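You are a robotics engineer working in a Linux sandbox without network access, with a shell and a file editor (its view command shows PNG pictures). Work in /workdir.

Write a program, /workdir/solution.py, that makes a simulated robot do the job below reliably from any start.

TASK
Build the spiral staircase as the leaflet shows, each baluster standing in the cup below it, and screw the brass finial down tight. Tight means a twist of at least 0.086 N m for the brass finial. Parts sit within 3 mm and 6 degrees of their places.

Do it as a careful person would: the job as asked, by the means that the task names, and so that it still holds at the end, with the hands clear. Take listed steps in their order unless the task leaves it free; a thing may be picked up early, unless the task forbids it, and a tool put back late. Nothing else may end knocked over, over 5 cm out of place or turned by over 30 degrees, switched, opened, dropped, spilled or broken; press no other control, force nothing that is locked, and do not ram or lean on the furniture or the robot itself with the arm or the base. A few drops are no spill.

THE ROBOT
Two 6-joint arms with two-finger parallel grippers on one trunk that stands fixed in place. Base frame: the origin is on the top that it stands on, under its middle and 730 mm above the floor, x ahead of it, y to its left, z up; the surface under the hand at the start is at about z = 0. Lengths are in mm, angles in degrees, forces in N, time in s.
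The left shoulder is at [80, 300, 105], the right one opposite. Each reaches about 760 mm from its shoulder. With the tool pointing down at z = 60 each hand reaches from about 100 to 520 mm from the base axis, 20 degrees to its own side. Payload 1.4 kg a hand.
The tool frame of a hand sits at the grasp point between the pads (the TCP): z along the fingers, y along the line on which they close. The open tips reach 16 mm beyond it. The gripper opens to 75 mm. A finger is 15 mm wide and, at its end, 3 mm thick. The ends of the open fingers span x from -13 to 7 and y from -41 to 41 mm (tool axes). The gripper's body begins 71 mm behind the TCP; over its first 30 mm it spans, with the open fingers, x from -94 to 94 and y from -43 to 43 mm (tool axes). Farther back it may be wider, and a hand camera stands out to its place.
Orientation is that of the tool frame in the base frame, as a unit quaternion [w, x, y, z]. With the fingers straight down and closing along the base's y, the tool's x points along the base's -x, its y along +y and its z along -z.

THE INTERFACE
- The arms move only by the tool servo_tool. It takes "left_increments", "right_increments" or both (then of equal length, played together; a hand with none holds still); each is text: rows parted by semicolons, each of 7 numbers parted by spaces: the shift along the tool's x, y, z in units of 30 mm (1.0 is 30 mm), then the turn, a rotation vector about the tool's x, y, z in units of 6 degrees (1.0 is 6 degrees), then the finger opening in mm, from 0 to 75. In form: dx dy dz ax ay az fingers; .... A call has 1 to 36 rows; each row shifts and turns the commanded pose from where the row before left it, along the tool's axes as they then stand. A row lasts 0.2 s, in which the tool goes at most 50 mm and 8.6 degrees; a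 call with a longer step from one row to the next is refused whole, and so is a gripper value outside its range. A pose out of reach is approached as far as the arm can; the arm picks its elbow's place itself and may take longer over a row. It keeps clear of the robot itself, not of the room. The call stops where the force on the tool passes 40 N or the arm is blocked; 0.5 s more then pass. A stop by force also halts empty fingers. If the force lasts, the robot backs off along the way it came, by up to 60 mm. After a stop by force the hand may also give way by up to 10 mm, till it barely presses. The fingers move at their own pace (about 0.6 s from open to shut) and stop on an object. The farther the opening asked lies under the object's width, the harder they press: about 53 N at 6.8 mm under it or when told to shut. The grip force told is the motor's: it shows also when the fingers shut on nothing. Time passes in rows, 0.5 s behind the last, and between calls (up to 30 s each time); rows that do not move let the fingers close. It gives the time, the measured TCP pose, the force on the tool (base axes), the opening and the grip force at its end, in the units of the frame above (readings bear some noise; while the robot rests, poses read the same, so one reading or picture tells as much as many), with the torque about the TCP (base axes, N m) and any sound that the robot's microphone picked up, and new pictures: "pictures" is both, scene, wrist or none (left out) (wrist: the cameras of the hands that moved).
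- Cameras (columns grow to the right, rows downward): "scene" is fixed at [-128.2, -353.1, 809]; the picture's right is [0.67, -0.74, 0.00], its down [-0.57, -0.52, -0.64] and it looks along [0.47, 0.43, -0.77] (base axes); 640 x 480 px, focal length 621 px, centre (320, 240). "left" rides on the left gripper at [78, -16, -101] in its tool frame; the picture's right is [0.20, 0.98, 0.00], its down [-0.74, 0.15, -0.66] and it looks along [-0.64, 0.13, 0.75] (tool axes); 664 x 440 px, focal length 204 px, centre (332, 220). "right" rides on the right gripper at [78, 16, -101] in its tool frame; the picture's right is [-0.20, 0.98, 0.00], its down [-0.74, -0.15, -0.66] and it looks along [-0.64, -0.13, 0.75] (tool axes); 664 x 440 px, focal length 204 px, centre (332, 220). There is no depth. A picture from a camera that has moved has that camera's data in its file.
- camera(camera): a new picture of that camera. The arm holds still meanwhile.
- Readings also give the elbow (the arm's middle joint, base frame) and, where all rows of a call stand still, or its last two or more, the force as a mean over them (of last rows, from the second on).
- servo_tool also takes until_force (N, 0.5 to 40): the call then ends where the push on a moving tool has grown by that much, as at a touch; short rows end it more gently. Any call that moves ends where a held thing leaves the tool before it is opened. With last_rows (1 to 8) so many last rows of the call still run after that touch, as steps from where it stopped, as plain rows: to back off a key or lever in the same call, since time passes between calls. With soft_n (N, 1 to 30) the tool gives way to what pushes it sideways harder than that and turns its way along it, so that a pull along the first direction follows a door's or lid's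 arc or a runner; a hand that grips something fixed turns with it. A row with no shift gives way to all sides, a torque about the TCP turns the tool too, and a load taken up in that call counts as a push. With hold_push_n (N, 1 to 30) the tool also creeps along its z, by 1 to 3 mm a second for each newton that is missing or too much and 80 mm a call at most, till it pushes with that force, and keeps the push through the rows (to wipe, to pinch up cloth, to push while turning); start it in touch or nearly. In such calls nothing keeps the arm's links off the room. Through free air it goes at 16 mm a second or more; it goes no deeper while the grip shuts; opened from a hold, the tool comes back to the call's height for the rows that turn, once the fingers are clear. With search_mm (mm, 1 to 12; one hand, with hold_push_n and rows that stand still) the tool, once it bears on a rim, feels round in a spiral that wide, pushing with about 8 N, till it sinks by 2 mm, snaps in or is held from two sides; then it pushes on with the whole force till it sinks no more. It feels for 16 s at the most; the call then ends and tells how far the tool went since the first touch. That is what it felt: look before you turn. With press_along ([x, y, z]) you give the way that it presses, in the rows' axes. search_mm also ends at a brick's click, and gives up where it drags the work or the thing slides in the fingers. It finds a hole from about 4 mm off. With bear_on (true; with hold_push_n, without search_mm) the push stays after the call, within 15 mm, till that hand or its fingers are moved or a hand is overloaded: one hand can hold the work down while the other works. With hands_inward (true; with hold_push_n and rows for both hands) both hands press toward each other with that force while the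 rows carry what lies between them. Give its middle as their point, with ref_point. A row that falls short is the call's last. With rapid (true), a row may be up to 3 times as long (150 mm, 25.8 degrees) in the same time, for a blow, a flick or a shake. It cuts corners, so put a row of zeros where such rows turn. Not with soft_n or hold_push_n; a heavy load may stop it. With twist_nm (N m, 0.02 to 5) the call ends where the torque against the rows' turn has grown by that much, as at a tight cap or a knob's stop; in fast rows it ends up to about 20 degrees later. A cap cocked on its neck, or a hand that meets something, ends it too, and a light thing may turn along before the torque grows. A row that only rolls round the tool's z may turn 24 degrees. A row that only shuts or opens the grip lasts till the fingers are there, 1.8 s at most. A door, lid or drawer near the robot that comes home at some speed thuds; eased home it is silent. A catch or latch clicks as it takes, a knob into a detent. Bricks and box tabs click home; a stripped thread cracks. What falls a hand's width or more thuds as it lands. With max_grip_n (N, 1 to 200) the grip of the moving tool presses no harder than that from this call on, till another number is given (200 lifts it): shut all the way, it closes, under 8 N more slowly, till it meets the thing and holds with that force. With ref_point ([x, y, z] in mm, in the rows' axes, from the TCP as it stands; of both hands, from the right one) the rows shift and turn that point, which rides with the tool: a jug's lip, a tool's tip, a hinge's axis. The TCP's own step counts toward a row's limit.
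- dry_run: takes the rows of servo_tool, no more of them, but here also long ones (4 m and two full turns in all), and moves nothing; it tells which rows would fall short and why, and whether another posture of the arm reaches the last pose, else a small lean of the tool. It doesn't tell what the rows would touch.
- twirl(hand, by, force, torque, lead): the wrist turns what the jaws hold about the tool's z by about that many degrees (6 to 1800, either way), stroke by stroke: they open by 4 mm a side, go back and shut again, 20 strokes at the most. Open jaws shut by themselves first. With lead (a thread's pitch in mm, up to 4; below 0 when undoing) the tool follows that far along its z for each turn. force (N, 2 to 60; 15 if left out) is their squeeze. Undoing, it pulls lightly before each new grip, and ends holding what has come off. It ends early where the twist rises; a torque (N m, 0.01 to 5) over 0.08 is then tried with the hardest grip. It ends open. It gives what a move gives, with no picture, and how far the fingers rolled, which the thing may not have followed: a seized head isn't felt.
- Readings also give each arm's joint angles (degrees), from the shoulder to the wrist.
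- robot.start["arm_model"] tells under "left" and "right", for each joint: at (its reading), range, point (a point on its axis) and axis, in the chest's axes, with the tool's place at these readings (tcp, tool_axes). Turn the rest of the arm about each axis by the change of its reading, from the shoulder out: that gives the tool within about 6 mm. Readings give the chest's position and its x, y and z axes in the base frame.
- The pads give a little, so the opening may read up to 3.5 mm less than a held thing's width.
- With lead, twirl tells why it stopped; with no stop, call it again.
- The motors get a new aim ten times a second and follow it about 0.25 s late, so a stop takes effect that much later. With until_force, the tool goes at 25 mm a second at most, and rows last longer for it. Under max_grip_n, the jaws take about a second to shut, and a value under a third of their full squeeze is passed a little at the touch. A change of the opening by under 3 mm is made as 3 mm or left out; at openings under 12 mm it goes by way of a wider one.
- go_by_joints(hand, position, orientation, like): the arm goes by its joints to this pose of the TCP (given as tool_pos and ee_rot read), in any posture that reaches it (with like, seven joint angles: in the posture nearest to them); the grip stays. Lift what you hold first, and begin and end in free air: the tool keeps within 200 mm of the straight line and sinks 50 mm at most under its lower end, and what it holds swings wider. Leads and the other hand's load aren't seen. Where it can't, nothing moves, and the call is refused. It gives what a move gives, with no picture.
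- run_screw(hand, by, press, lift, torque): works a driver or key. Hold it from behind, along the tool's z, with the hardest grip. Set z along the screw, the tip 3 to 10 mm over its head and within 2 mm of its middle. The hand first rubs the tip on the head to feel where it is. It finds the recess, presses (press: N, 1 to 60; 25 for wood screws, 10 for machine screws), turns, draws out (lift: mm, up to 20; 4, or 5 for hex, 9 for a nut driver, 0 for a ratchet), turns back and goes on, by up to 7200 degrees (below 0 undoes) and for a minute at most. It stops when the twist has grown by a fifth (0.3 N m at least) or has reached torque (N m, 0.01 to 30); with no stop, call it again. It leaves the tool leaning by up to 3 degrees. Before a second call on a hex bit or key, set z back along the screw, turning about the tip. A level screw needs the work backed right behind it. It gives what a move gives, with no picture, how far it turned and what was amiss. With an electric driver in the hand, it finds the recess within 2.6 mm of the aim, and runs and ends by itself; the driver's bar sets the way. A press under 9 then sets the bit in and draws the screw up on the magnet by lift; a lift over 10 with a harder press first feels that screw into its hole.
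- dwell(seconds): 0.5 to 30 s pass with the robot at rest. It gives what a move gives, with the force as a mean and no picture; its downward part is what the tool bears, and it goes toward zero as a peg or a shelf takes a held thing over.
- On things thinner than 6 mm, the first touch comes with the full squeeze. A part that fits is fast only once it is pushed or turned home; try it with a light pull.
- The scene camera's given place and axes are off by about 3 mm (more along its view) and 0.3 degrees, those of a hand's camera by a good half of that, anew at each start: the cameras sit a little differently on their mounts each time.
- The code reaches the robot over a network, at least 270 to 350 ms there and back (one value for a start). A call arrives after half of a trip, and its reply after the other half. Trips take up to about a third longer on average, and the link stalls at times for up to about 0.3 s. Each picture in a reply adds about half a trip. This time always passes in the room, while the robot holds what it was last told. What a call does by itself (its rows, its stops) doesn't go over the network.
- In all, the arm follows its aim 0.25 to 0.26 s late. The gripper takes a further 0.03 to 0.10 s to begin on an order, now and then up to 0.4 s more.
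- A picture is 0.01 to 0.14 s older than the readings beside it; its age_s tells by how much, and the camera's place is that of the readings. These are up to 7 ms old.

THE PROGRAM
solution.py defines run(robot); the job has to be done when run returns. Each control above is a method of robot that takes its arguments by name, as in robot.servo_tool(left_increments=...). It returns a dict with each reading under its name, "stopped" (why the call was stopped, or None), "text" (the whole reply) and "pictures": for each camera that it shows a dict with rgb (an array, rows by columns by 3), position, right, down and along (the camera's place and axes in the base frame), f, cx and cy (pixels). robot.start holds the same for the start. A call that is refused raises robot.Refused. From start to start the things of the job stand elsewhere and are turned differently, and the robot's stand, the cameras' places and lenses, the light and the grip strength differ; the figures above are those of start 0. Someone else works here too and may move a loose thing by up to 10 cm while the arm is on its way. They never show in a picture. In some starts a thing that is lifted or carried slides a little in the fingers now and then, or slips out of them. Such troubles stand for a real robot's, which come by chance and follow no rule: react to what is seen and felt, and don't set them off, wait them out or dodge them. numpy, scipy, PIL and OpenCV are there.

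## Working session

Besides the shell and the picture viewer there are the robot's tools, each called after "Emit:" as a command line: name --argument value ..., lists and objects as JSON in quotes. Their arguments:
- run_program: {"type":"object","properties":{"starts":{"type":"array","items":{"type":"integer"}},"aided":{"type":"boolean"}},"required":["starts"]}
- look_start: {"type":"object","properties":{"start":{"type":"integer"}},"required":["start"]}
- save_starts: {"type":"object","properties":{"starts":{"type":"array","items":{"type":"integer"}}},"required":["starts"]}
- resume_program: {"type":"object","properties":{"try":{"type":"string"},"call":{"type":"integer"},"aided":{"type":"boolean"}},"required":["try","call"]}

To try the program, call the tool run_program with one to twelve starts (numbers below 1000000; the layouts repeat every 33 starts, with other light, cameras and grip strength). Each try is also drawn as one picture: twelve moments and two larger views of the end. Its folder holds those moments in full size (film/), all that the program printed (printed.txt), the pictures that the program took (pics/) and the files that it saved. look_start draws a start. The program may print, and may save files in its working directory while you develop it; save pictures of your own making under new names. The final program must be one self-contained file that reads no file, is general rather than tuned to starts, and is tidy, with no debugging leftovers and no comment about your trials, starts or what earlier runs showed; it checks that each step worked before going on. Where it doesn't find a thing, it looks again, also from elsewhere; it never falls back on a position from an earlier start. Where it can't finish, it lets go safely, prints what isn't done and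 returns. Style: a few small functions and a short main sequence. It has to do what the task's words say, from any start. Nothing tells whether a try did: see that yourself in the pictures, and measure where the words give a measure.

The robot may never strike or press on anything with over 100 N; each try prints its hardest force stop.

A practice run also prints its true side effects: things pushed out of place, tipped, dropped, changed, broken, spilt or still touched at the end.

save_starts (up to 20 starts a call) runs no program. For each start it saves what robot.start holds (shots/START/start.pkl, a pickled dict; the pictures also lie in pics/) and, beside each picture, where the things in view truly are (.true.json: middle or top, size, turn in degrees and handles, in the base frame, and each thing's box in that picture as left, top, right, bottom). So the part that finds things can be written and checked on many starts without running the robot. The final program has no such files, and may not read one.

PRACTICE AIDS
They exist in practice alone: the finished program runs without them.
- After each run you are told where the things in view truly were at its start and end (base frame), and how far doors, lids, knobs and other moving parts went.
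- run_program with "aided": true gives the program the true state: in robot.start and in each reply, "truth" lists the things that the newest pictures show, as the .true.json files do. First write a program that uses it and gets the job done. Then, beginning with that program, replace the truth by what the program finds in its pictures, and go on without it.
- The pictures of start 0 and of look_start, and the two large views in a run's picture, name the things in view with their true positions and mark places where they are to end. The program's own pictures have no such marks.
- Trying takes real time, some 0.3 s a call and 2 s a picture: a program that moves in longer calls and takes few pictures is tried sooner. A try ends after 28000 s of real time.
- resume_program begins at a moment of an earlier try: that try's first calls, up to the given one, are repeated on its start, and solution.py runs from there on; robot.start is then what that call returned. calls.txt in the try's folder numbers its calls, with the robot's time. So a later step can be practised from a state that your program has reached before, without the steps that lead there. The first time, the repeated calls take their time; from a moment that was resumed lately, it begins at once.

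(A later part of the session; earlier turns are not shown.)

```bash
cd /workdir && wc -l src/*.py && cat mk.sh
```

```text
  142 src/a_geometry.py
  321 src/b_vision.py
  118 src/b_zparts.py
  133 src/c_arm.py
  146 src/d_room.py
  112 src/e_find.py
  132 src/f_survey.py
  124 src/g_plan.py
   22 src/z_dev.py
 1250 total
#!/bin/sh
cd /workdir; cat src/[a-z]_*.py "$@" > solution.py
```

```bash
cd /workdir && cat src/a_geometry.py src/b_vision.py
```

```text
"""Builds the spiral staircase: newel post, seven treads, landing, sleeve and finial."""
from contextlib import suppress
from functools import cached_property, lru_cache
from itertools import chain

import cv2
import numpy as np
from numpy.linalg import inv, norm
from scipy.optimize import least_squares
from scipy.sparse.csgraph import dijkstra
from scipy.spatial import ConvexHull


class Trouble(Exception):
    """A step that did not work."""


# ---------------------------------------------------------------- poses (4 x 4, mm and degrees)

def shift(x=0.0, y=0.0, z=0.0):
    pose = np.eye(4)
    pose[:3, 3] = x, y, z
    return pose


def turn(x=0.0, y=0.0, z=0.0):
    pose = np.eye(4)
    pose[:3, :3] = cv2.Rodrigues(np.radians([x, y, z]))[0]
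    return pose


def rotation(pose):
    return np.degrees(cv2.Rodrigues(np.ascontiguousarray(pose[:3, :3]))[0].ravel())


def about(point, motion):
    return shift(*point) @ motion @ shift(*-np.asarray(point))


def place(pose, points):
    """Points, or beads (x, y, z, radius), carried by a pose or by each of an array of poses."""
    points = np.asarray(points, float)
    offset = pose[..., :3, 3] if pose.ndim == 2 else pose[..., None, :3, 3]
    moved = points[..., :3] @ np.swapaxes(pose[..., :3, :3], -1, -2) + offset
    return np.concatenate([moved, points[..., 3:] + 0 * moved[..., :1]], -1)


def unit(vectors):
    return vectors / (norm(vectors, axis=-1, keepdims=True) + 1e-9)


def polar(radius, angle, z):
    return np.array([radius * np.cos(np.radians(angle)), radius * np.sin(np.radians(angle)), z])


def bearing(vector):
    return np.degrees(np.arctan2(vector[1], vector[0]))


def wrap(angle):
    return (angle + 180) % 360 - 180


def between(start, end, step=10.0, angle=4.0):
    """Poses along the straight way from start (left out) to end."""
    move, spin = end[:3, 3] - start[:3, 3], rotation(inv(start) @ end)
    count = int(np.ceil(max(norm(move) / step, norm(spin) / angle, 1e-6)))
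    return [shift(*move * i / count) @ start @ turn(*spin * i / count) for i in range(1, count + 1)]


def from_reading(position, quaternion):
    w, axis = quaternion[0], np.array(quaternion[1:])
    return shift(*position) @ turn(*unit(axis) * np.degrees(2 * np.arctan2(norm(axis), w)))


def quaternion_of(pose):
    spin = rotation(pose)
    half = np.radians(norm(spin)) / 2
    return [float(v) for v in (np.cos(half), *unit(spin) * np.sin(half))]


# ---------------------------------------------------------------- kinematics

DOWN = np.diag([-1.0, 1, -1, 1])
LOWEST = np.array([-148, -88, 2, -88, 2, -118.0])
HIGHEST = np.array([173, 118, 175, 88, 178, 118.0])
WRIST_TO_TCP = np.array([44, 0, 166.3])


def tool(position, heading, lean):
    """Tool pose whose fingers lean from straight down toward the heading, the camera trailing."""
    return shift(*position) @ turn(z=heading) @ turn(y=-lean) @ DOWN


def joint_turns(axis, angles):
    a, b = (axis + 1) % 3, (axis + 2) % 3
    poses = np.zeros(np.shape(angles) + (4, 4)) + np.eye(4)
    cos, sin = np.cos(np.radians(angles)), np.sin(np.radians(angles))
    poses[..., a, a], poses[..., a, b], poses[..., b, a], poses[..., b, b] = cos, -sin, sin, cos
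    return poses


def links(side, joints):
    """Frames of shoulder, elbow, forearm's end and tool; side is 1 for the left arm, -1 for the right."""
    q = np.moveaxis(np.asarray(joints, float), -1, 0)
    shoulder = shift(60, 300 * side, 105) @ joint_turns(2, -side * q[0]) @ shift(x=20)
    elbow = shoulder @ joint_turns(1, q[1]) @ shift(z=264)
    forearm = elbow @ joint_turns(1, q[2] - 90) @ shift(245, 0, 60)
    wrist = forearm @ joint_turns(1, q[3] - 90) @ shift(z=-74) @ joint_turns(0, side * (q[4] - 90))
    return shoulder, elbow, forearm, wrist @ joint_turns(2, side * q[5]) @ DOWN @ shift(*WRIST_TO_TCP)


def forward(side, joints):
    return links(side, joints)[-1]


def inverse(side, poses):
    """Joint angles for tool poses; very large where a pose is out of reach."""
    poses = np.asarray(poses)
    wrist = poses[..., :3, 3] - poses[..., :3, :3] @ WRIST_TO_TCP - [60, 300 * side, 105]
    azimuth = np.degrees(np.arctan2(wrist[..., 1], wrist[..., 0]))
    local = joint_turns(2, -azimuth) @ poses @ DOWN
    pitch = np.arctan2(local[..., 0, 2], local[..., 2, 2])
    swing = np.arcsin(np.clip(-local[..., 1, 2], -1, 1))
    roll = np.arctan2(local[..., 1, 0], local[..., 1, 1])
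    x = np.hypot(wrist[..., 0], wrist[..., 1]) - 20 + 74 * np.sin(pitch)
    z = wrist[..., 2] + 74 * np.cos(pitch)
    forearm = np.hypot(245, 60)
    cos = (x * x + z * z - 264 ** 2 - forearm ** 2) / (2 * 264 * forearm)
    bend = np.arccos(np.clip(cos, -1, 1))
    q2 = np.degrees(np.arctan2(x, z) - np.arctan2(forearm * np.sin(bend), 264 + forearm * cos))
    q3 = np.degrees(bend + np.arctan2(60, 245))
    joints = np.stack([-side * azimuth, q2, q3, np.degrees(pitch) + 180 - q2 - q3,
                       90 + side * np.degrees(swing), side * np.degrees(roll)], -1)
    return np.where(np.abs(cos)[..., None] < 0.985, joints, 999.0)


def slack(joints):
    """Degrees left to the nearest joint limit."""
    return np.minimum(joints - LOWEST, HIGHEST - joints).min(-1)


# ---------------------------------------------------------------- pictures

GREEN, BRASS, WOOD, FREE = range(4)  # layers of a picture


class View:
    """A picture together with the pose of the camera that took it."""

    def __init__(self, picture, pose=None, hand=()):
        self.rgb, self.hand = np.asarray(picture["rgb"], np.float32), hand
        self.focal, self.centre = picture["f"], np.array([picture["cx"], picture["cy"]]) - 0.5
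        self.pose = camera_pose(picture) if pose is None else pose
        red, green, blue = np.moveaxis(self.rgb, -1, 0)
        self.redness = (red - 2 * green + blue) / (red + green + blue + 20)
        self.shades = np.dstack([red, 255 * (blue + 4) / (red + green + 8)])
        self.tints = np.log(self.shades + 8) * np.float32([0.7, 1.3])
        self.tints[..., GREEN] += 1.5 * np.log((red + 8) / (green + 8))

    @cached_property
    def marks(self):
        """How much each pixel stands out as green or brass, looks like wood, and is left free by the hand."""
        red, green, blue = np.moveaxis(self.rgb + 8, -1, 0)
        dark, brass, tinged = (cv2.morphologyEx(blur(image, 0.5), cv2.MORPH_BLACKHAT, np.ones((35, 35)))
                               for image in (*np.moveaxis(self.tints, -1, 0), np.log(red / green)))
        marks = np.clip(np.dstack([np.minimum(dark / 1.3, tinged / 0.3), brass - 0.4]), 0, 1)
        marks = blur(0.5 * (marks + cv2.dilate(marks, np.ones((3, 3)))), 0.8)
        marks = np.dstack([marks, np.clip(np.log(red / blue), 0, 0.55), np.ones_like(red)])
        for solids, pose in self.hand:
            for solid in solids:
                corners = np.clip(self.project(place(pose, solid.corners)), -9999, 9999).astype(np.int32)
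                cv2.fillConvexPoly(marks, cv2.convexHull(corners), (0, 0, 0, 0))
        return marks

    @property
    def eye(self):
        return self.pose[:3, 3]

    def project(self, points):
        local = (points - self.eye) @ self.pose[:3, :3]
        return local[..., :2] / np.maximum(local[..., 2:], 1e-3) * self.focal + self.centre

    def inside(self, pixels, margin=3):
        return ((pixels > margin) & (pixels < np.array(self.rgb.shape[1::-1]) - 1 - margin)).all(-1)

    def on_level(self, pixels, level):
        """Where the pixels' rays meet the x-y plane of a pose."""
        rays = np.c_[(pixels - self.centre) / self.focal, np.ones(len(pixels))] @ self.pose[:3, :3].T
        drop = np.minimum(rays @ level[:3, 2], -1e-3)
        return self.eye + rays * ((level[:3, 3] - self.eye) @ level[:3, 2] / drop)[:, None]


def camera_pose(picture):
    u, _, vt = np.linalg.svd(np.array([picture["right"], picture["down"], picture["along"]]).T)
    pose = shift(*picture["position"])
    pose[:3, :3] = u @ vt
    return pose


def sample(image, pixels):
    """Bilinear values of an image at any array of pixels; zero outside."""
    flat = np.clip(pixels.reshape(-1, 2), -9, 9999).astype(np.float32)
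    grid = np.resize(flat, (len(flat) // 1000 + 1, 1000, 2))
    values = cv2.remap(image, grid, None, cv2.INTER_LINEAR)
    return values.reshape(-1, *image.shape[2:])[:len(flat)].reshape(pixels.shape[:-1] + image.shape[2:])


def blur(image, sigma):
    return cv2.GaussianBlur(image, (0, 0), sigma)


def align(view, pose, points, pixels, normals, prior, doubt, scale, outline=False):
    """Moves a pose so that its points project onto the lines through the pixels.

    doubt: how far the pose may be from the prior, as (x, y, z, turn x, turn y, turn z)."""
    weights = np.diag(np.append(0.25 / np.asarray(doubt, float), 1.0 if outline else 1e3) ** 2)
    halo = 0.0
    for _ in range(5):
        world = place(pose, points)
        local = (world - view.eye) @ view.pose[:3, :3]
        miss = ((view.project(world) - pixels) * normals).sum(1) + halo
        slope = np.c_[normals, -(normals * local[:, :2]).sum(1) / local[:, 2]] * (view.focal / local[:, 2:])
        slope = slope @ view.pose[:3, :3].T
        slope = np.c_[slope, np.radians(np.cross(world - pose[:3, 3], slope)), np.ones(len(miss))]
        trust = slope.T / (1 + (miss / scale) ** 2) ** 2
        away = np.r_[pose[:3, 3] - prior[:3, 3], rotation(pose @ inv(prior)), halo]
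        step = -np.linalg.solve(trust @ slope + weights, trust @ miss + weights @ away)
        pose = shift(*step[:3]) @ about(pose[:3, 3], turn(*step[3:6])) @ pose
        halo += step[6]
    return pose, miss


# ---------------------------------------------------------------- the tiled base (origin: foot of the pole)

TILE, DECK, POLE = 19.5, 14.0, 204.0


def lattice(half):
    i, j = np.mgrid[-half:half + 1, -half:half + 1].reshape(2, -1)
    return np.c_[i, j, 0 * i] * TILE


def tile_corners(view):
    """Pixels where two red and two white tiles meet."""
    grey = np.ascontiguousarray(view.rgb[..., 1])
    smooth = blur(np.log(grey + 10), 1.2)
    xx, yy, xy = (cv2.Sobel(smooth, cv2.CV_32F, *order) for order in ((2, 0), (0, 2), (1, 1)))
    saddle = xy ** 2 - xx * yy
    peaks = (saddle == cv2.dilate(saddle, np.ones((5, 5)))) & (saddle > 0.006)
    colourful = cv2.morphologyEx(blur(view.redness, 1), cv2.MORPH_GRADIENT, np.ones((9, 9))) > 0.022
    pixels = np.argwhere(peaks & colourful)[:, ::-1].astype(np.float32)
    pixels = pixels[view.inside(pixels, 5)]
    if not len(pixels):
        return pixels
    pixels = cv2.cornerSubPix(grey, pixels.reshape(-1, 1, 2).copy(), (3, 3), (-1, -1), (3, 30, 0.01)).reshape(-1, 2)
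    angles = np.arange(16) * np.pi / 8
    ring = sample(smooth, pixels[:, None] + 3 * np.c_[np.cos(angles), np.sin(angles)])
    symmetric = (ring[:, :8] - ring[:, 8:]).std(1) < 0.6 * ring.std(1)
    return pixels[symmetric & (sample(saddle, pixels) > 0.6 * ring.var(1))]


def match_tiles(view, corners, pose, grid, radii):
    """Fits a pose to the tile corners, spreading from its origin; also tells which grid points agree."""
    prior, agree = pose, np.zeros(len(grid), bool)
    for radius, scale in radii:
        gaps = norm(place(inv(pose), view.on_level(corners, pose))[None] - grid[:, None], axis=2)
        near = (gaps.min(1) < 0.3 * TILE) & (norm(grid, axis=1) < radius * TILE)
        if near.sum() < 4:
            break
        pose, miss = align(view, pose, grid[near].repeat(2, 0), corners[gaps.argmin(1)[near]].repeat(2, 0),
                           np.tile(np.eye(2), (near.sum(), 1)), prior, [8, 8, 8, 2, 2, 2], scale)
        agree[:] = False
        agree[near] = norm(miss.reshape(-1, 2), axis=1) < 0.5
    return pose, agree


def track_base(view, expected):
    """The base's pose as a view shows it near where it is expected, and how many corners agree."""
    corners = tile_corners(view)
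    if len(corners) < 4:
        return expected, 0
    pose, agree = match_tiles(view, corners, expected, lattice(3), [(5, 4), (5, 1.5), (5, 0.6), (5, 0.4)])
    return pose, agree.sum()


def tile_edges(view, expected):
    """The tiles near where they are expected, in the form in which `trace` gives edges, or None."""
    pose, count = track_base(view, expected)
    points, normals = lattice(2).repeat(4, 0), np.tile([[1, 0], [0, 1], [-1, 0], [0, -1]], (25, 1))
    return (points, view.project(place(pose, points)), normals) if count >= 10 else None


def find_base(view):
    """The base's pose, up to a half turn, where a view shows all four of its sides; else None."""
    corners = tile_corners(view)
    ground = view.on_level(corners, shift(z=DECK))
    offsets = ground[None] - ground[:, None]
    neighbours = abs(norm(offsets, axis=2) - TILE) < 3.5
    for seed in sorted(np.flatnonzero(neighbours.sum(1) == 4), key=lambda i: norm(ground[i] - view.eye))[:9:2]:
        yaw = np.degrees(np.angle(np.exp(4j * np.radians(bearing(offsets[seed, neighbours[seed]].T))).sum())) / 4
        pose, agree = match_tiles(view, corners, shift(*ground[seed]) @ turn(z=yaw), lattice(6),
                                  [(1.5, 4), (2.5, 2), (3.5, 1.5), (5, 1), (9, 1), (9, 0.5)])
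        counts = np.lib.stride_tricks.sliding_window_view(agree.reshape(13, 13), (7, 7)).sum((2, 3)).ravel()
        second, best = np.argsort(counts)[-2:]
        if counts[best] >= max(22, counts[second] + 1):
            pose = pose @ shift(*lattice(3)[best])
            even, odd = (sample(view.rgb[..., 1], view.project(place(pose, lattice(3)[::2] + [5, side, 0])))
                         for side in (5, -5))
            return track_base(view, pose @ turn(z=90 * (np.median(even - odd) < 0)))[0]
    return None


# ---------------------------------------------------------------- solids and their outlines

class Solid:
    """The convex hull of some points. Without a colour it only hides what lies behind it."""

    def __init__(self, points, colour=None):
        hull = ConvexHull(np.vstack([np.reshape(group, (-1, 3)) for group in points]))
        self.colour, self.facets, self.corners = colour, hull.equations, hull.points[hull.vertices]
        self.planes = np.unique(hull.equations.round(5), axis=0)
        self.pairs = np.c_[np.arange(len(hull.simplices)).repeat(3), hull.neighbors.ravel()]
        self.edges = hull.points[hull.simplices[:, [[1, 2], [0, 2], [0, 1]]].reshape(-1, 2)]

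    def outline(self, eye):
        """Points along the silhouette seen from eye, and their outward normals."""
        facing = self.facets @ np.append(eye, 1) > 0
        starts, ends = np.moveaxis(self.edges[facing[self.pairs[:, 0]] & ~facing[self.pairs[:, 1]]], 1, 0)
        normals = unit(np.cross(ends - starts, starts - eye))
        normals *= np.sign(((starts - self.corners.mean(0)) * normals).sum(1))[:, None]
        lengths = norm(np.cross(ends - starts, unit(starts - eye)), axis=1)
        total = np.cumsum(lengths)
        marks = np.arange(1.0, total[-1], 2.5) if len(total) else total
        edge = np.searchsorted(total, marks)
        return ends[edge] + (starts - ends)[edge] * ((total[edge] - marks) / lengths[edge])[:, None], normals[edge]

    def hides(self, eye, points, margin=0.7):
        """Which points lie behind the solid or, if it is dark green, in front of it too."""
        rate = (points - eye) @ self.planes[:, :3].T
        time = (margin - self.planes @ np.append(eye, 1)) / np.where(abs(rate) < 1e-9, 1e-9, rate)
        enter, leave = np.where(rate < 0, time, 0).max(1), np.where(rate >= 0, time, 9).min(1)
        return (enter < leave) & ((enter < 1) | (self.colour == GREEN))


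def ring(radius, z, centre=(0, 0, 0)):
    count = 24 if radius > 4 else 12
    return np.array([polar(radius * (1 + 3.3 / count ** 2), 360 * i / count, z) for i in range(count)]) + centre


def post(centre, radius, bottom, top, colour=GREEN):
    return Solid([ring(radius, bottom, centre), ring(radius, top, centre)], colour)


def bar(start, end, radius):
    way = np.subtract(end, start)
    frame = shift(*start) @ turn(z=bearing(way)) @ turn(y=np.degrees(np.arccos(unit(way)[2])))
    return Solid(place(frame, [ring(radius, 0), ring(radius, norm(way))]), GREEN)


def ball(centre, radius, colour):
    heights = np.sin(np.radians(np.arange(-80, 81, 20)))
    return Solid([ring(radius * np.sqrt(1 - h * h), radius * h, centre) for h in heights], colour)


def box(xs, ys, zs, colour=None, pose=np.eye(4)):
    return Solid(place(pose, [(x, y, z) for x in xs for y in ys for z in zs]), colour)


def outline(eye, solids, pose, others=()):
    """The visible silhouette of a part in its own frame: points, normals and colours."""
    local, rows = place(inv(pose), eye), []
    for index, solid in enumerate(solids):
        if solid.colour is not None:
            points, normals = solid.outline(local)
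            rows.append(np.c_[points, normals, np.full((len(points), 2), (solid.colour, index))])
    rows = np.vstack(rows)
    for index, solid in enumerate(solids):
        rows = rows[~solid.hides(local, rows[:, :3]) | (rows[:, 7] == index)]
    for other_solids, other_pose in others:
        for solid in other_solids:
            rows = rows[~solid.hides(place(inv(other_pose), eye), place(inv(other_pose) @ pose, rows[:, :3]), 1.5)]
    return rows[:, :3], rows[:, 3:6], rows[:, 6].astype(int)


def image_normals(view, pose, points, normals):
    """Where outline points show in the picture, and the outward direction there."""
    world, normals = place(pose, points), normals @ pose[:3, :3].T
    return view.project(world), unit(normals @ view.pose[:3, :2])


def edge_support(view, pixels, outward, colours):
    """How well the picture turns from the part's colour to another across each outline point."""
    inner, outer = (sample(view.tints, pixels + side * outward) for side in (-1.1, 1.1))
    rise = np.where(colours == GREEN, outer[..., 0] - inner[..., 0], outer[..., 1] - inner[..., 1])
    return np.clip(rise / 0.4, -0.5, 1) * view.inside(pixels)


def slide(view, pose, points, normals, colours, reach):
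    """Shifts a pose across the line of sight, by up to reach mm, to where its outline fits best."""
    middle = place(pose, points.mean(0))
    sight = middle - view.eye
    across = unit(np.cross(sight, view.pose[:3, 1]))
    steps = np.arange(-1, 1.001, 1 / np.ceil(reach * view.focal / (sight @ view.pose[:3, 2]) / 1.2)) * reach
    moves = np.stack(np.meshgrid(steps, steps), -1).reshape(-1, 2) @ [across, unit(np.cross(sight, across))]
    outward = image_normals(view, pose, points, normals)[1]
    support = edge_support(view, view.project(place(pose, points) + moves[:, None]), outward, colours).mean(1)
    return shift(*moves[np.argmax(support - 0.04 * (norm(moves, axis=1) / reach) ** 2)]) @ pose


def find_edges(view, pixels, outward, colours, reach):
    """For each outline point, the nearest step from dark to bright along its normal."""
    steps = np.arange(-reach - 0.75, reach + 0.76, 0.25)
    line = pixels[:, None] + outward[:, None] * steps[:, None]
    tangent = outward[:, None, ::-1] * [1, -1]
    profile = sum(sample(view.shades, line + tangent * aside) for aside in (-0.7, 0, 0.7)) / 3
    profile = profile[np.arange(len(pixels)), :, colours]
    rise = profile[:, 6:] - profile[:, :-6]
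    contrast, steps = rise / (profile[:, 6:] + profile[:, :-6] + 12), steps[3:-3]
    peak = np.argmax(np.minimum(contrast, 0.15 + 0.4 * contrast) * np.exp(-0.5 * (steps / reach) ** 2), 1)
    weight = np.where(abs(steps - steps[peak][:, None]) < 1.1, np.maximum(rise, 0) ** 3, 0)
    found = pixels + outward * (weight @ steps / (weight.sum(1) + 1e-6))[:, None]
    return found, (contrast[np.arange(len(pixels)), peak] > 0.08) & view.inside(pixels, reach + 1)


def trace(view, solids, pose, doubt, reach=0, others=()):
    """Fits a part's outline in one view: its pose, the share of the outline found, and the edges found."""
    prior, others = pose, [*others, *view.hand]
    for stage, search in enumerate((3, 2.5, 2, 1.5, 1.5, 1.2)):
        if stage % 2 == 0:
            points, normals, colours = outline(view.eye, solids, pose, others)
            if view.inside(view.project(place(pose, points))).sum() < 8:
                return prior, 0.0, None
        if stage == 0 and reach:
            pose = slide(view, pose, points, normals, colours, reach)
        pixels, outward = image_normals(view, pose, points, normals)
        found, used = find_edges(view, pixels, outward, colours, search)
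        edges = points[used], found[used], outward[used]
        pose, miss = align(view, pose, *edges, prior, doubt, 0.6 * search, True)
    share = (abs(miss) < 0.5).sum() / max(view.inside(pixels).sum(), 0.6 * len(points))
    return pose, share, [column[abs(miss) < 1] for column in edges]


def fuse(sightings, poses, doubts, camera_doubt=(2.5, 2.5, 2.5, 0.3, 0.3, 0.3)):
    """Poses that agree best with (view, number of the pose, edges) sightings. The first view sets the frame."""
    views = list(dict.fromkeys(view for view, _, _ in sightings))
    spread = np.r_[np.ravel(doubts), np.tile(camera_doubt, len(views) - 1), np.full(len(sightings), 0.3)]

    def moved(pose, by):
        return shift(*by[:3]) @ about(pose[:3, 3], turn(*by[3:])) @ pose

    def misses(x):
        steps, halos = np.split(x * spread, [-len(sightings)])
        steps = steps.reshape(-1, 6)
        errors = [np.eye(4), *(moved(view.pose, by) @ inv(view.pose) for view, by in zip(views[1:], steps[len(poses):]))]
        found = [((view.project(place(errors[views.index(view)] @ moved(poses[i], steps[i]), points)) - pixels)
                  * normals).sum(1) + halo for (view, i, (points, pixels, normals)), halo in zip(sightings, halos)]
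        return np.r_[np.arcsinh(np.concatenate(found) / 0.4) * 0.6, x]

    steps = least_squares(misses, 0 * spread, method="lm", max_nfev=12 * len(spread)).x * spread
    return [moved(pose, steps[6 * i:6 * i + 6]) for i, pose in enumerate(poses)]
```

```bash
cd /workdir && cat src/b_zparts.py src/c_arm.py
```

```text
# ---------------------------------------------------------------- the parts (origin: bottom of the bore) and the hand

REACH, RISE, PITCH = 61.0, 17.0, 30.0  # from the pole to a baluster; height and angle from one tread to the next
KNOB, RAIL_END = (REACH, 0, 70.6), (55.8, -24.7, 57.1)
LANDING_POSTS = (0, 26.8, 53.6, 80.6)
FIRST_CUP, SOCKET = -75.0, -108.0  # bearings on the base


def plate(last):
    angles = np.linspace(-4, last, 6)
    return Solid([(polar(68, a, z), polar(2, a, z)) for a in angles for z in (13, RISE)])


def baluster(angle, bottom):
    foot = polar(REACH, angle, 0)
    return [post(foot, 1.73, bottom, 72), ball(foot + [0, 0, 73.4], 2.4, GREEN)]


def string(start, end, radius, spacing=7):
    """Beads (x, y, z, radius) along a line."""
    count = round(norm(np.subtract(end, start)) / spacing) + 1
    return np.c_[np.linspace(start, end, count), np.full(count, radius)]


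def plate_beads(last):
    return [(*polar(r, a, 15), 6) for r in (30, 47, 62) for a in np.linspace(8, last - 5, round(r * last / 700))]


class Grip:
    """A way to take a part: the tool's pose in the part's frame, the part's width there, and how unwelcome it is.

    A slanted grip turns the part as the fingers close, and so ends as its `held` one."""

    def __init__(self, pose, width, cost, held=None):
        self.pose, self.width, self.cost, self.held = pose, width, cost, held or self
        self.opening = round(width + (28 if held else 16))


def grips(point, headings, leans, width, back=0, cost=0, slant=None):
    square = [Grip(tool(point, heading, lean) @ shift(z=-back), width, cost) for heading in headings for lean in leans]
    return square + [Grip(about(point, turn(*side * np.array(slant))) @ grip.pose, width, cost + 50, grip)
                     for grip in square if slant for side in (-1, -0.5, 0.5, 1)]


class Kind:
    """A sort of part: solids for fitting its outline, beads for finding it and for keeping clear of it."""

    def __init__(self, name, height, solids, beads, more_beads=(), ups=((-1, 0, 0),), grips=()):
        self.name, self.height, self.solids, self.colour, self.grips = name, height, solids, solids[0].colour, grips
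        self.skeleton, self.beads = np.vstack(beads), np.vstack([*beads, *more_beads])
        self.corners = np.vstack([solid.corners for solid in solids])
        self.round = not self.beads[:, :2].any()
        self.rests = [self.resting(np.array(up, float)) for up in [(0, 0, 1), *ups]]

    def resting(self, up):
        """The pose in which it lies on the table with a direction up and its first bead over the origin."""
        pose = turn(*unit(np.cross(up, (0, 0, 1))) * np.degrees(np.arccos(unit(up)[2])))
        return shift(*-place(pose, self.beads[0])[:2], -place(pose, self.corners)[:, 2].min()) @ pose


STEP = [post((0, 0, 0), 8.85, 0, RISE), box((8, 54.9), (-1.5, 1.5), (1.3, 13), GREEN),
        bar(KNOB, RAIL_END, 1.46), *baluster(0, 1.5)]
STEP_BEADS = [(0, 0, 8.5, 10.5), string((18, 0, 6), (48, 0, 6), 5, 10),
              string((REACH, 0, 24), (REACH, 0, 73), 2.5), string(KNOB, RAIL_END, 2)[1:]]
STEP_GRIPS = [*grips((REACH, 0, 34), range(-185, -34, 15), (50, 58), 3.5, back=10, cost=15),
              *grips((0, 0, 11), (*range(-30, 61, 15), *range(150, 241, 15)), (-20, 0, 20, 40, 56, 62), 17.7, back=9, cost=15),
              *grips((58.4, -12.4, 60), (-12, 168), range(-20, 61, 10), 28.4, cost=30)]
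RAILS = [(polar(REACH, a, 70.2), polar(REACH, b, 70.2)) for a, b in zip(LANDING_POSTS, LANDING_POSTS[1:])]
LEANS, AROUND = (40, 50, 60, 35, 20, 5, -10, -25), range(0, 360, 20)

TREAD = Kind("tread", RISE, [*STEP, plate(34.5), post(polar(REACH, PITCH, 0), 4.55, RISE, 20.3)],
             STEP_BEADS, plate_beads(34.5), [(-6, -30, 95), (40, -75, -52), (-12, 92, 38), (59, 38, -71)],
             [*grips(polar(REACH, -3.5, 62), (78, -102), LEANS, 3.5, slant=(0, 0, 36)), *STEP_GRIPS])
LANDING = Kind("landing", RISE, [*STEP, plate(86), *(bar(*ends, 1.46) for ends in RAILS),
                                 *(solid for angle in LANDING_POSTS[1:] for solid in baluster(angle, RISE))],
               [*STEP_BEADS, *(string(*ends, 2)[1:-1] for ends in RAILS),
                *(string(polar(REACH, a, 24), polar(REACH, a, 73), 2.5) for a in LANDING_POSTS[1:])],
               plate_beads(86), [(-5, -19, 98), (59, 46, -67), (98, -20, -7), (-12, 92, 38), (-84, -53, -8)],
               [*grips(polar(REACH, 77, 62), (157, -23), LEANS, 3.5, slant=(0, 0, 36)),
                *(grip for a in LANDING_POSTS[:3] for grip in grips(polar(59.5, a, 62), (a + 90, a - 90), LEANS, 6)),
                *STEP_GRIPS])
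SLEEVE = Kind("sleeve", 56, [post((0, 0, 0), 6.5, 0, 56)], [string((0, 0, 6), (0, 0, 51), 7)],
              grips=grips((0, 0, 42), AROUND, (40, 50, 20), 13))
NEWEL = Kind("newel post", 68, [post((0, 0, 0), 3.7, 0, 62), post((0, 0, 0), 4.5, 62, 68, BRASS)],
             [string((0, 0, 16), (0, 0, 58), 4.5)], [(0, 0, 4, 4.5), (0, 0, 65, 5)],
             grips=grips((0, 0, 44), AROUND, (30, 40, 20), 7.4))
FINIAL = Kind("finial", 34, [post((0, 0, 0), 8.3, 0, 17, BRASS), ball((0, 0, 26.6), 7.4, BRASS)],
              [string((0, 0, 5), (0, 0, 27), 9)], ups=[(-1, 0, 0), (-1, 0, 0.35), (-1, 0, -0.35)],
              grips=[*grips((0, 0, 10), [0], range(45, 136, 15), 16.6, back=7, slant=(36, 0, 0)),
                     *grips((0, 0, 10), [180], range(-135, -44, 15), 16.6, back=7, cost=20, slant=(36, 0, 0))])
BASE = Kind("base", 0, [post(polar(REACH, SOCKET, 0), 6, 0, 10), post(polar(REACH, FIRST_CUP, 0), 4.4, 0, 3.5)],
            [string((0, 0, 0), (0, 0, POLE - 3), 4),
             *(string((x, -66, -12), (x, 66, -12), 15, 22) for x in range(-66, 67, 22))])
ORDER = [NEWEL, *[TREAD] * 7, LANDING, SLEEVE, FINIAL]


class Part:
    def __init__(self, kind, pose, lost=False):
        self.kind, self.pose, self.lost = kind, pose, lost

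    def beads(self):
        return place(self.pose, self.kind.beads)

    def middle(self):
        return place(self.pose, self.kind.skeleton[:, :3]).mean(0)


@lru_cache(maxsize=None)
def hand_solids(opening):
    """The fingers and the gripper's body, in the tool's frame."""
    sections = [(16, -6, 0, 3), (-12, -24, 0, 8), (-45, -50, 3, 22), (-71, -72, 3, 25)]
    fingers = [Solid([(x, side * (opening / 2 + y), z) for z, back, inner, outer in sections
                      for x in (back, 7) for y in (inner, outer)]) for side in (1, -1)]
    half = max(45, opening / 2 + 26)
    body = Solid([(x, y, z) for x, front in ((-96, -58), (9, -69)) for y in (-half, half) for z in (front, -97)])
    return [*fingers, body, post((-44, 0, 0), 32, -135, -95, None)]


# ---------------------------------------------------------------- arms

FRICTION = np.array([0.45, 0.75, 1.0, 1.1, 0.7, 0.7])  # degrees by which each joint trails its command
SHAKE = FRICTION * [1, 1, -1, 1, 1, 1]


class Arm:
    """One arm. Poses are true ones: `bias` corrects the joint readings, `stand` the place of its foot."""

    def __init__(self, robot, name):
        self.robot, self.name, self.side = robot, name, 1 if name == "left" else -1
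        self.root = np.array([60, 300 * self.side, 0])
        self.reply, self.opening = robot.start, 75.0
        self.load = self.hold = None  # the part in the hand, with its pose in the tool's frame, and the grip on it
        self.bias, self.stand, self.droop = np.zeros(6), np.eye(4), np.zeros(6)
        self.aim = self.sent = self.reading()
        self.mount = self.given_mount = inv(self.pose()) @ camera_pose(robot.start["pictures"][name])

    def reading(self):
        return np.delete(self.reply[self.name + "_joint angles"], 2)

    def width(self):
        return self.reply[self.name + "_opening"]

    def holding(self):
        return self.hold is not None and max(1.2, self.hold.width - 4) < self.width() < self.hold.width + 4

    def frames(self, joints):
        return [self.stand @ frame for frame in links(self.side, joints + self.bias)]

    def pose(self):
        return self.frames(self.reading())[-1]

    def goal(self):
        return self.frames(self.aim)[-1]

    def solve(self, poses):
        return inverse(self.side, inv(self.stand) @ poses) - self.bias

    def anchor(self):
        """Ties the robot's commanded pose to the aim kept here."""
        self.sent, self.droop = np.clip(self.aim, LOWEST + 0.5, HIGHEST - 0.5), np.zeros(6)
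        pose = forward(self.side, self.sent)
        self.reply = self.robot.go_by_joints(hand=self.name, position=pose[:3, 3].tolist(), orientation=quaternion_of(pose))

    def follow(self, path, **options):
        """Moves through joint positions, one to a row."""
        for first in range(0, len(path), 36):
            part = np.array(path[first:first + 36])
            sent = np.clip(part - self.droop, LOWEST + 0.5, HIGHEST - 0.5)
            poses = forward(self.side, [self.sent, *sent])
            rows = [[*step[:3, 3] / 30, *rotation(step) / 6, self.opening] for step in inv(poses[:-1]) @ poses[1:]]
            text = ";".join(" ".join(f"{value:.6f}" for value in row) for row in rows)
            self.reply = self.robot.servo_tool(**{self.name + "_increments": text}, **options)
            self.aim, self.sent = part[-1], sent[-1]
            if self.reply["stopped"] or any("reach" in key for key in self.reply):
                self.aim = self.sent = self.reading()
                raise Trouble(f"the {self.name} arm was stopped: {self.reply['stopped'] or 'out of reach'}")
            if self.load and not self.holding():
                raise Trouble(f"the {self.load.kind.name} has slipped from the {self.name} hand")

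    def swing(self, start, end, step=35.0):
        """The rows of a straight way in joint space."""
        for count in range(1, 200):
            path = np.linspace(start, end, count + 1)
            poses = forward(self.side, path)
            if all(norm(move[:3, 3]) <= step and norm(rotation(move)) <= 7 for move in inv(poses[:-1]) @ poses[1:]):
                break
        return list(path[1:])

    def rows(self, poses):
        path = self.solve(poses)
        if slack(path).min() < 0:
            raise Trouble(f"the {self.name} arm cannot reach a pose")
        return list(path)

    def line(self, pose, step=10.0, angle=4.0):
        """The rows of a straight way in space."""
        return self.rows(between(self.goal(), pose, step, angle))

    def settle(self, path=(), strength=1.5):
        """Follows the path, then frees the joints from their friction with a fading shake."""
        end = path[-1] if len(path) else self.aim
        sizes = np.repeat(np.linspace(strength, 0.6, 6) * (-1) ** np.arange(6), 2)
        self.follow([*path, *(end + size * SHAKE for size in sizes), end])

    def tremble(self, path, strength=1.2):
        """Follows the path with a light shake, which keeps the joints from sticking."""
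        self.settle([q + strength * (-1) ** (i // 2) * SHAKE for i, q in enumerate(path)] + [path[-1]], strength)

    def reach(self, pose):
        """Goes straight to a pose through free air, and makes up for the sag of the joints there."""
        self.settle(self.line(pose))
        for _ in range(2):
            if norm((self.pose() - pose)[:3, 3]) > 2:
                self.droop = np.clip(self.droop + 0.7 * (self.reading() - self.aim), -1.5, 1.5)
                self.settle()

    def grip(self, opening, force=200):
        self.opening = opening
        self.follow([self.aim], max_grip_n=force)

    def look(self):
        view = View(self.robot.camera(camera=self.name)["pictures"][self.name])
        view.arm, view.joints, view.opening = self, self.reading(), round(self.width())
        return self.place_view(view)

    def place_view(self, view):
        pose = self.frames(view.joints)[-1]
        view.pose, view.hand = pose @ self.mount, [(hand_solids(view.opening), pose)]
        return view


def calibrate(arm, sightings, bases):
    """Corrects an arm's model by its (joints, base in the camera, index into bases) sightings.

    The first pose of the base stays as it is. Gives the others refined, and how badly it all agrees."""
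    joints, seen, indices = (np.array(column) for column in zip(*sightings))
    doubt = np.r_[np.repeat([2.5, 1.5, 0.2, 20, 1], [6, 3, 3, 3, 2]), np.tile([30, 30, 2, 1, 1, 10], len(bases) - 1)]

    def apply(x):
        arm.bias, arm.mount = x[:6].copy(), arm.given_mount @ shift(*x[6:9]) @ turn(*x[9:12])
        arm.stand = shift(*x[12:15]) @ about(arm.root, turn(*x[15:17]))
        return np.array([bases[0], *(base @ shift(*by[:3]) @ turn(*by[3:]) for base, by in zip(bases[1:], x[17:].reshape(-1, 6)))])

    def misses(x):
        poses = apply(x)[indices] @ inv(arm.mount @ seen)
        return np.r_[np.ravel(arm.solve(poses) - joints) / 0.15, x / doubt]

    fit = least_squares(misses, 0 * doubt, loss="soft_l1", x_scale=doubt, max_nfev=40)
    return list(apply(fit.x)), fit.cost
```

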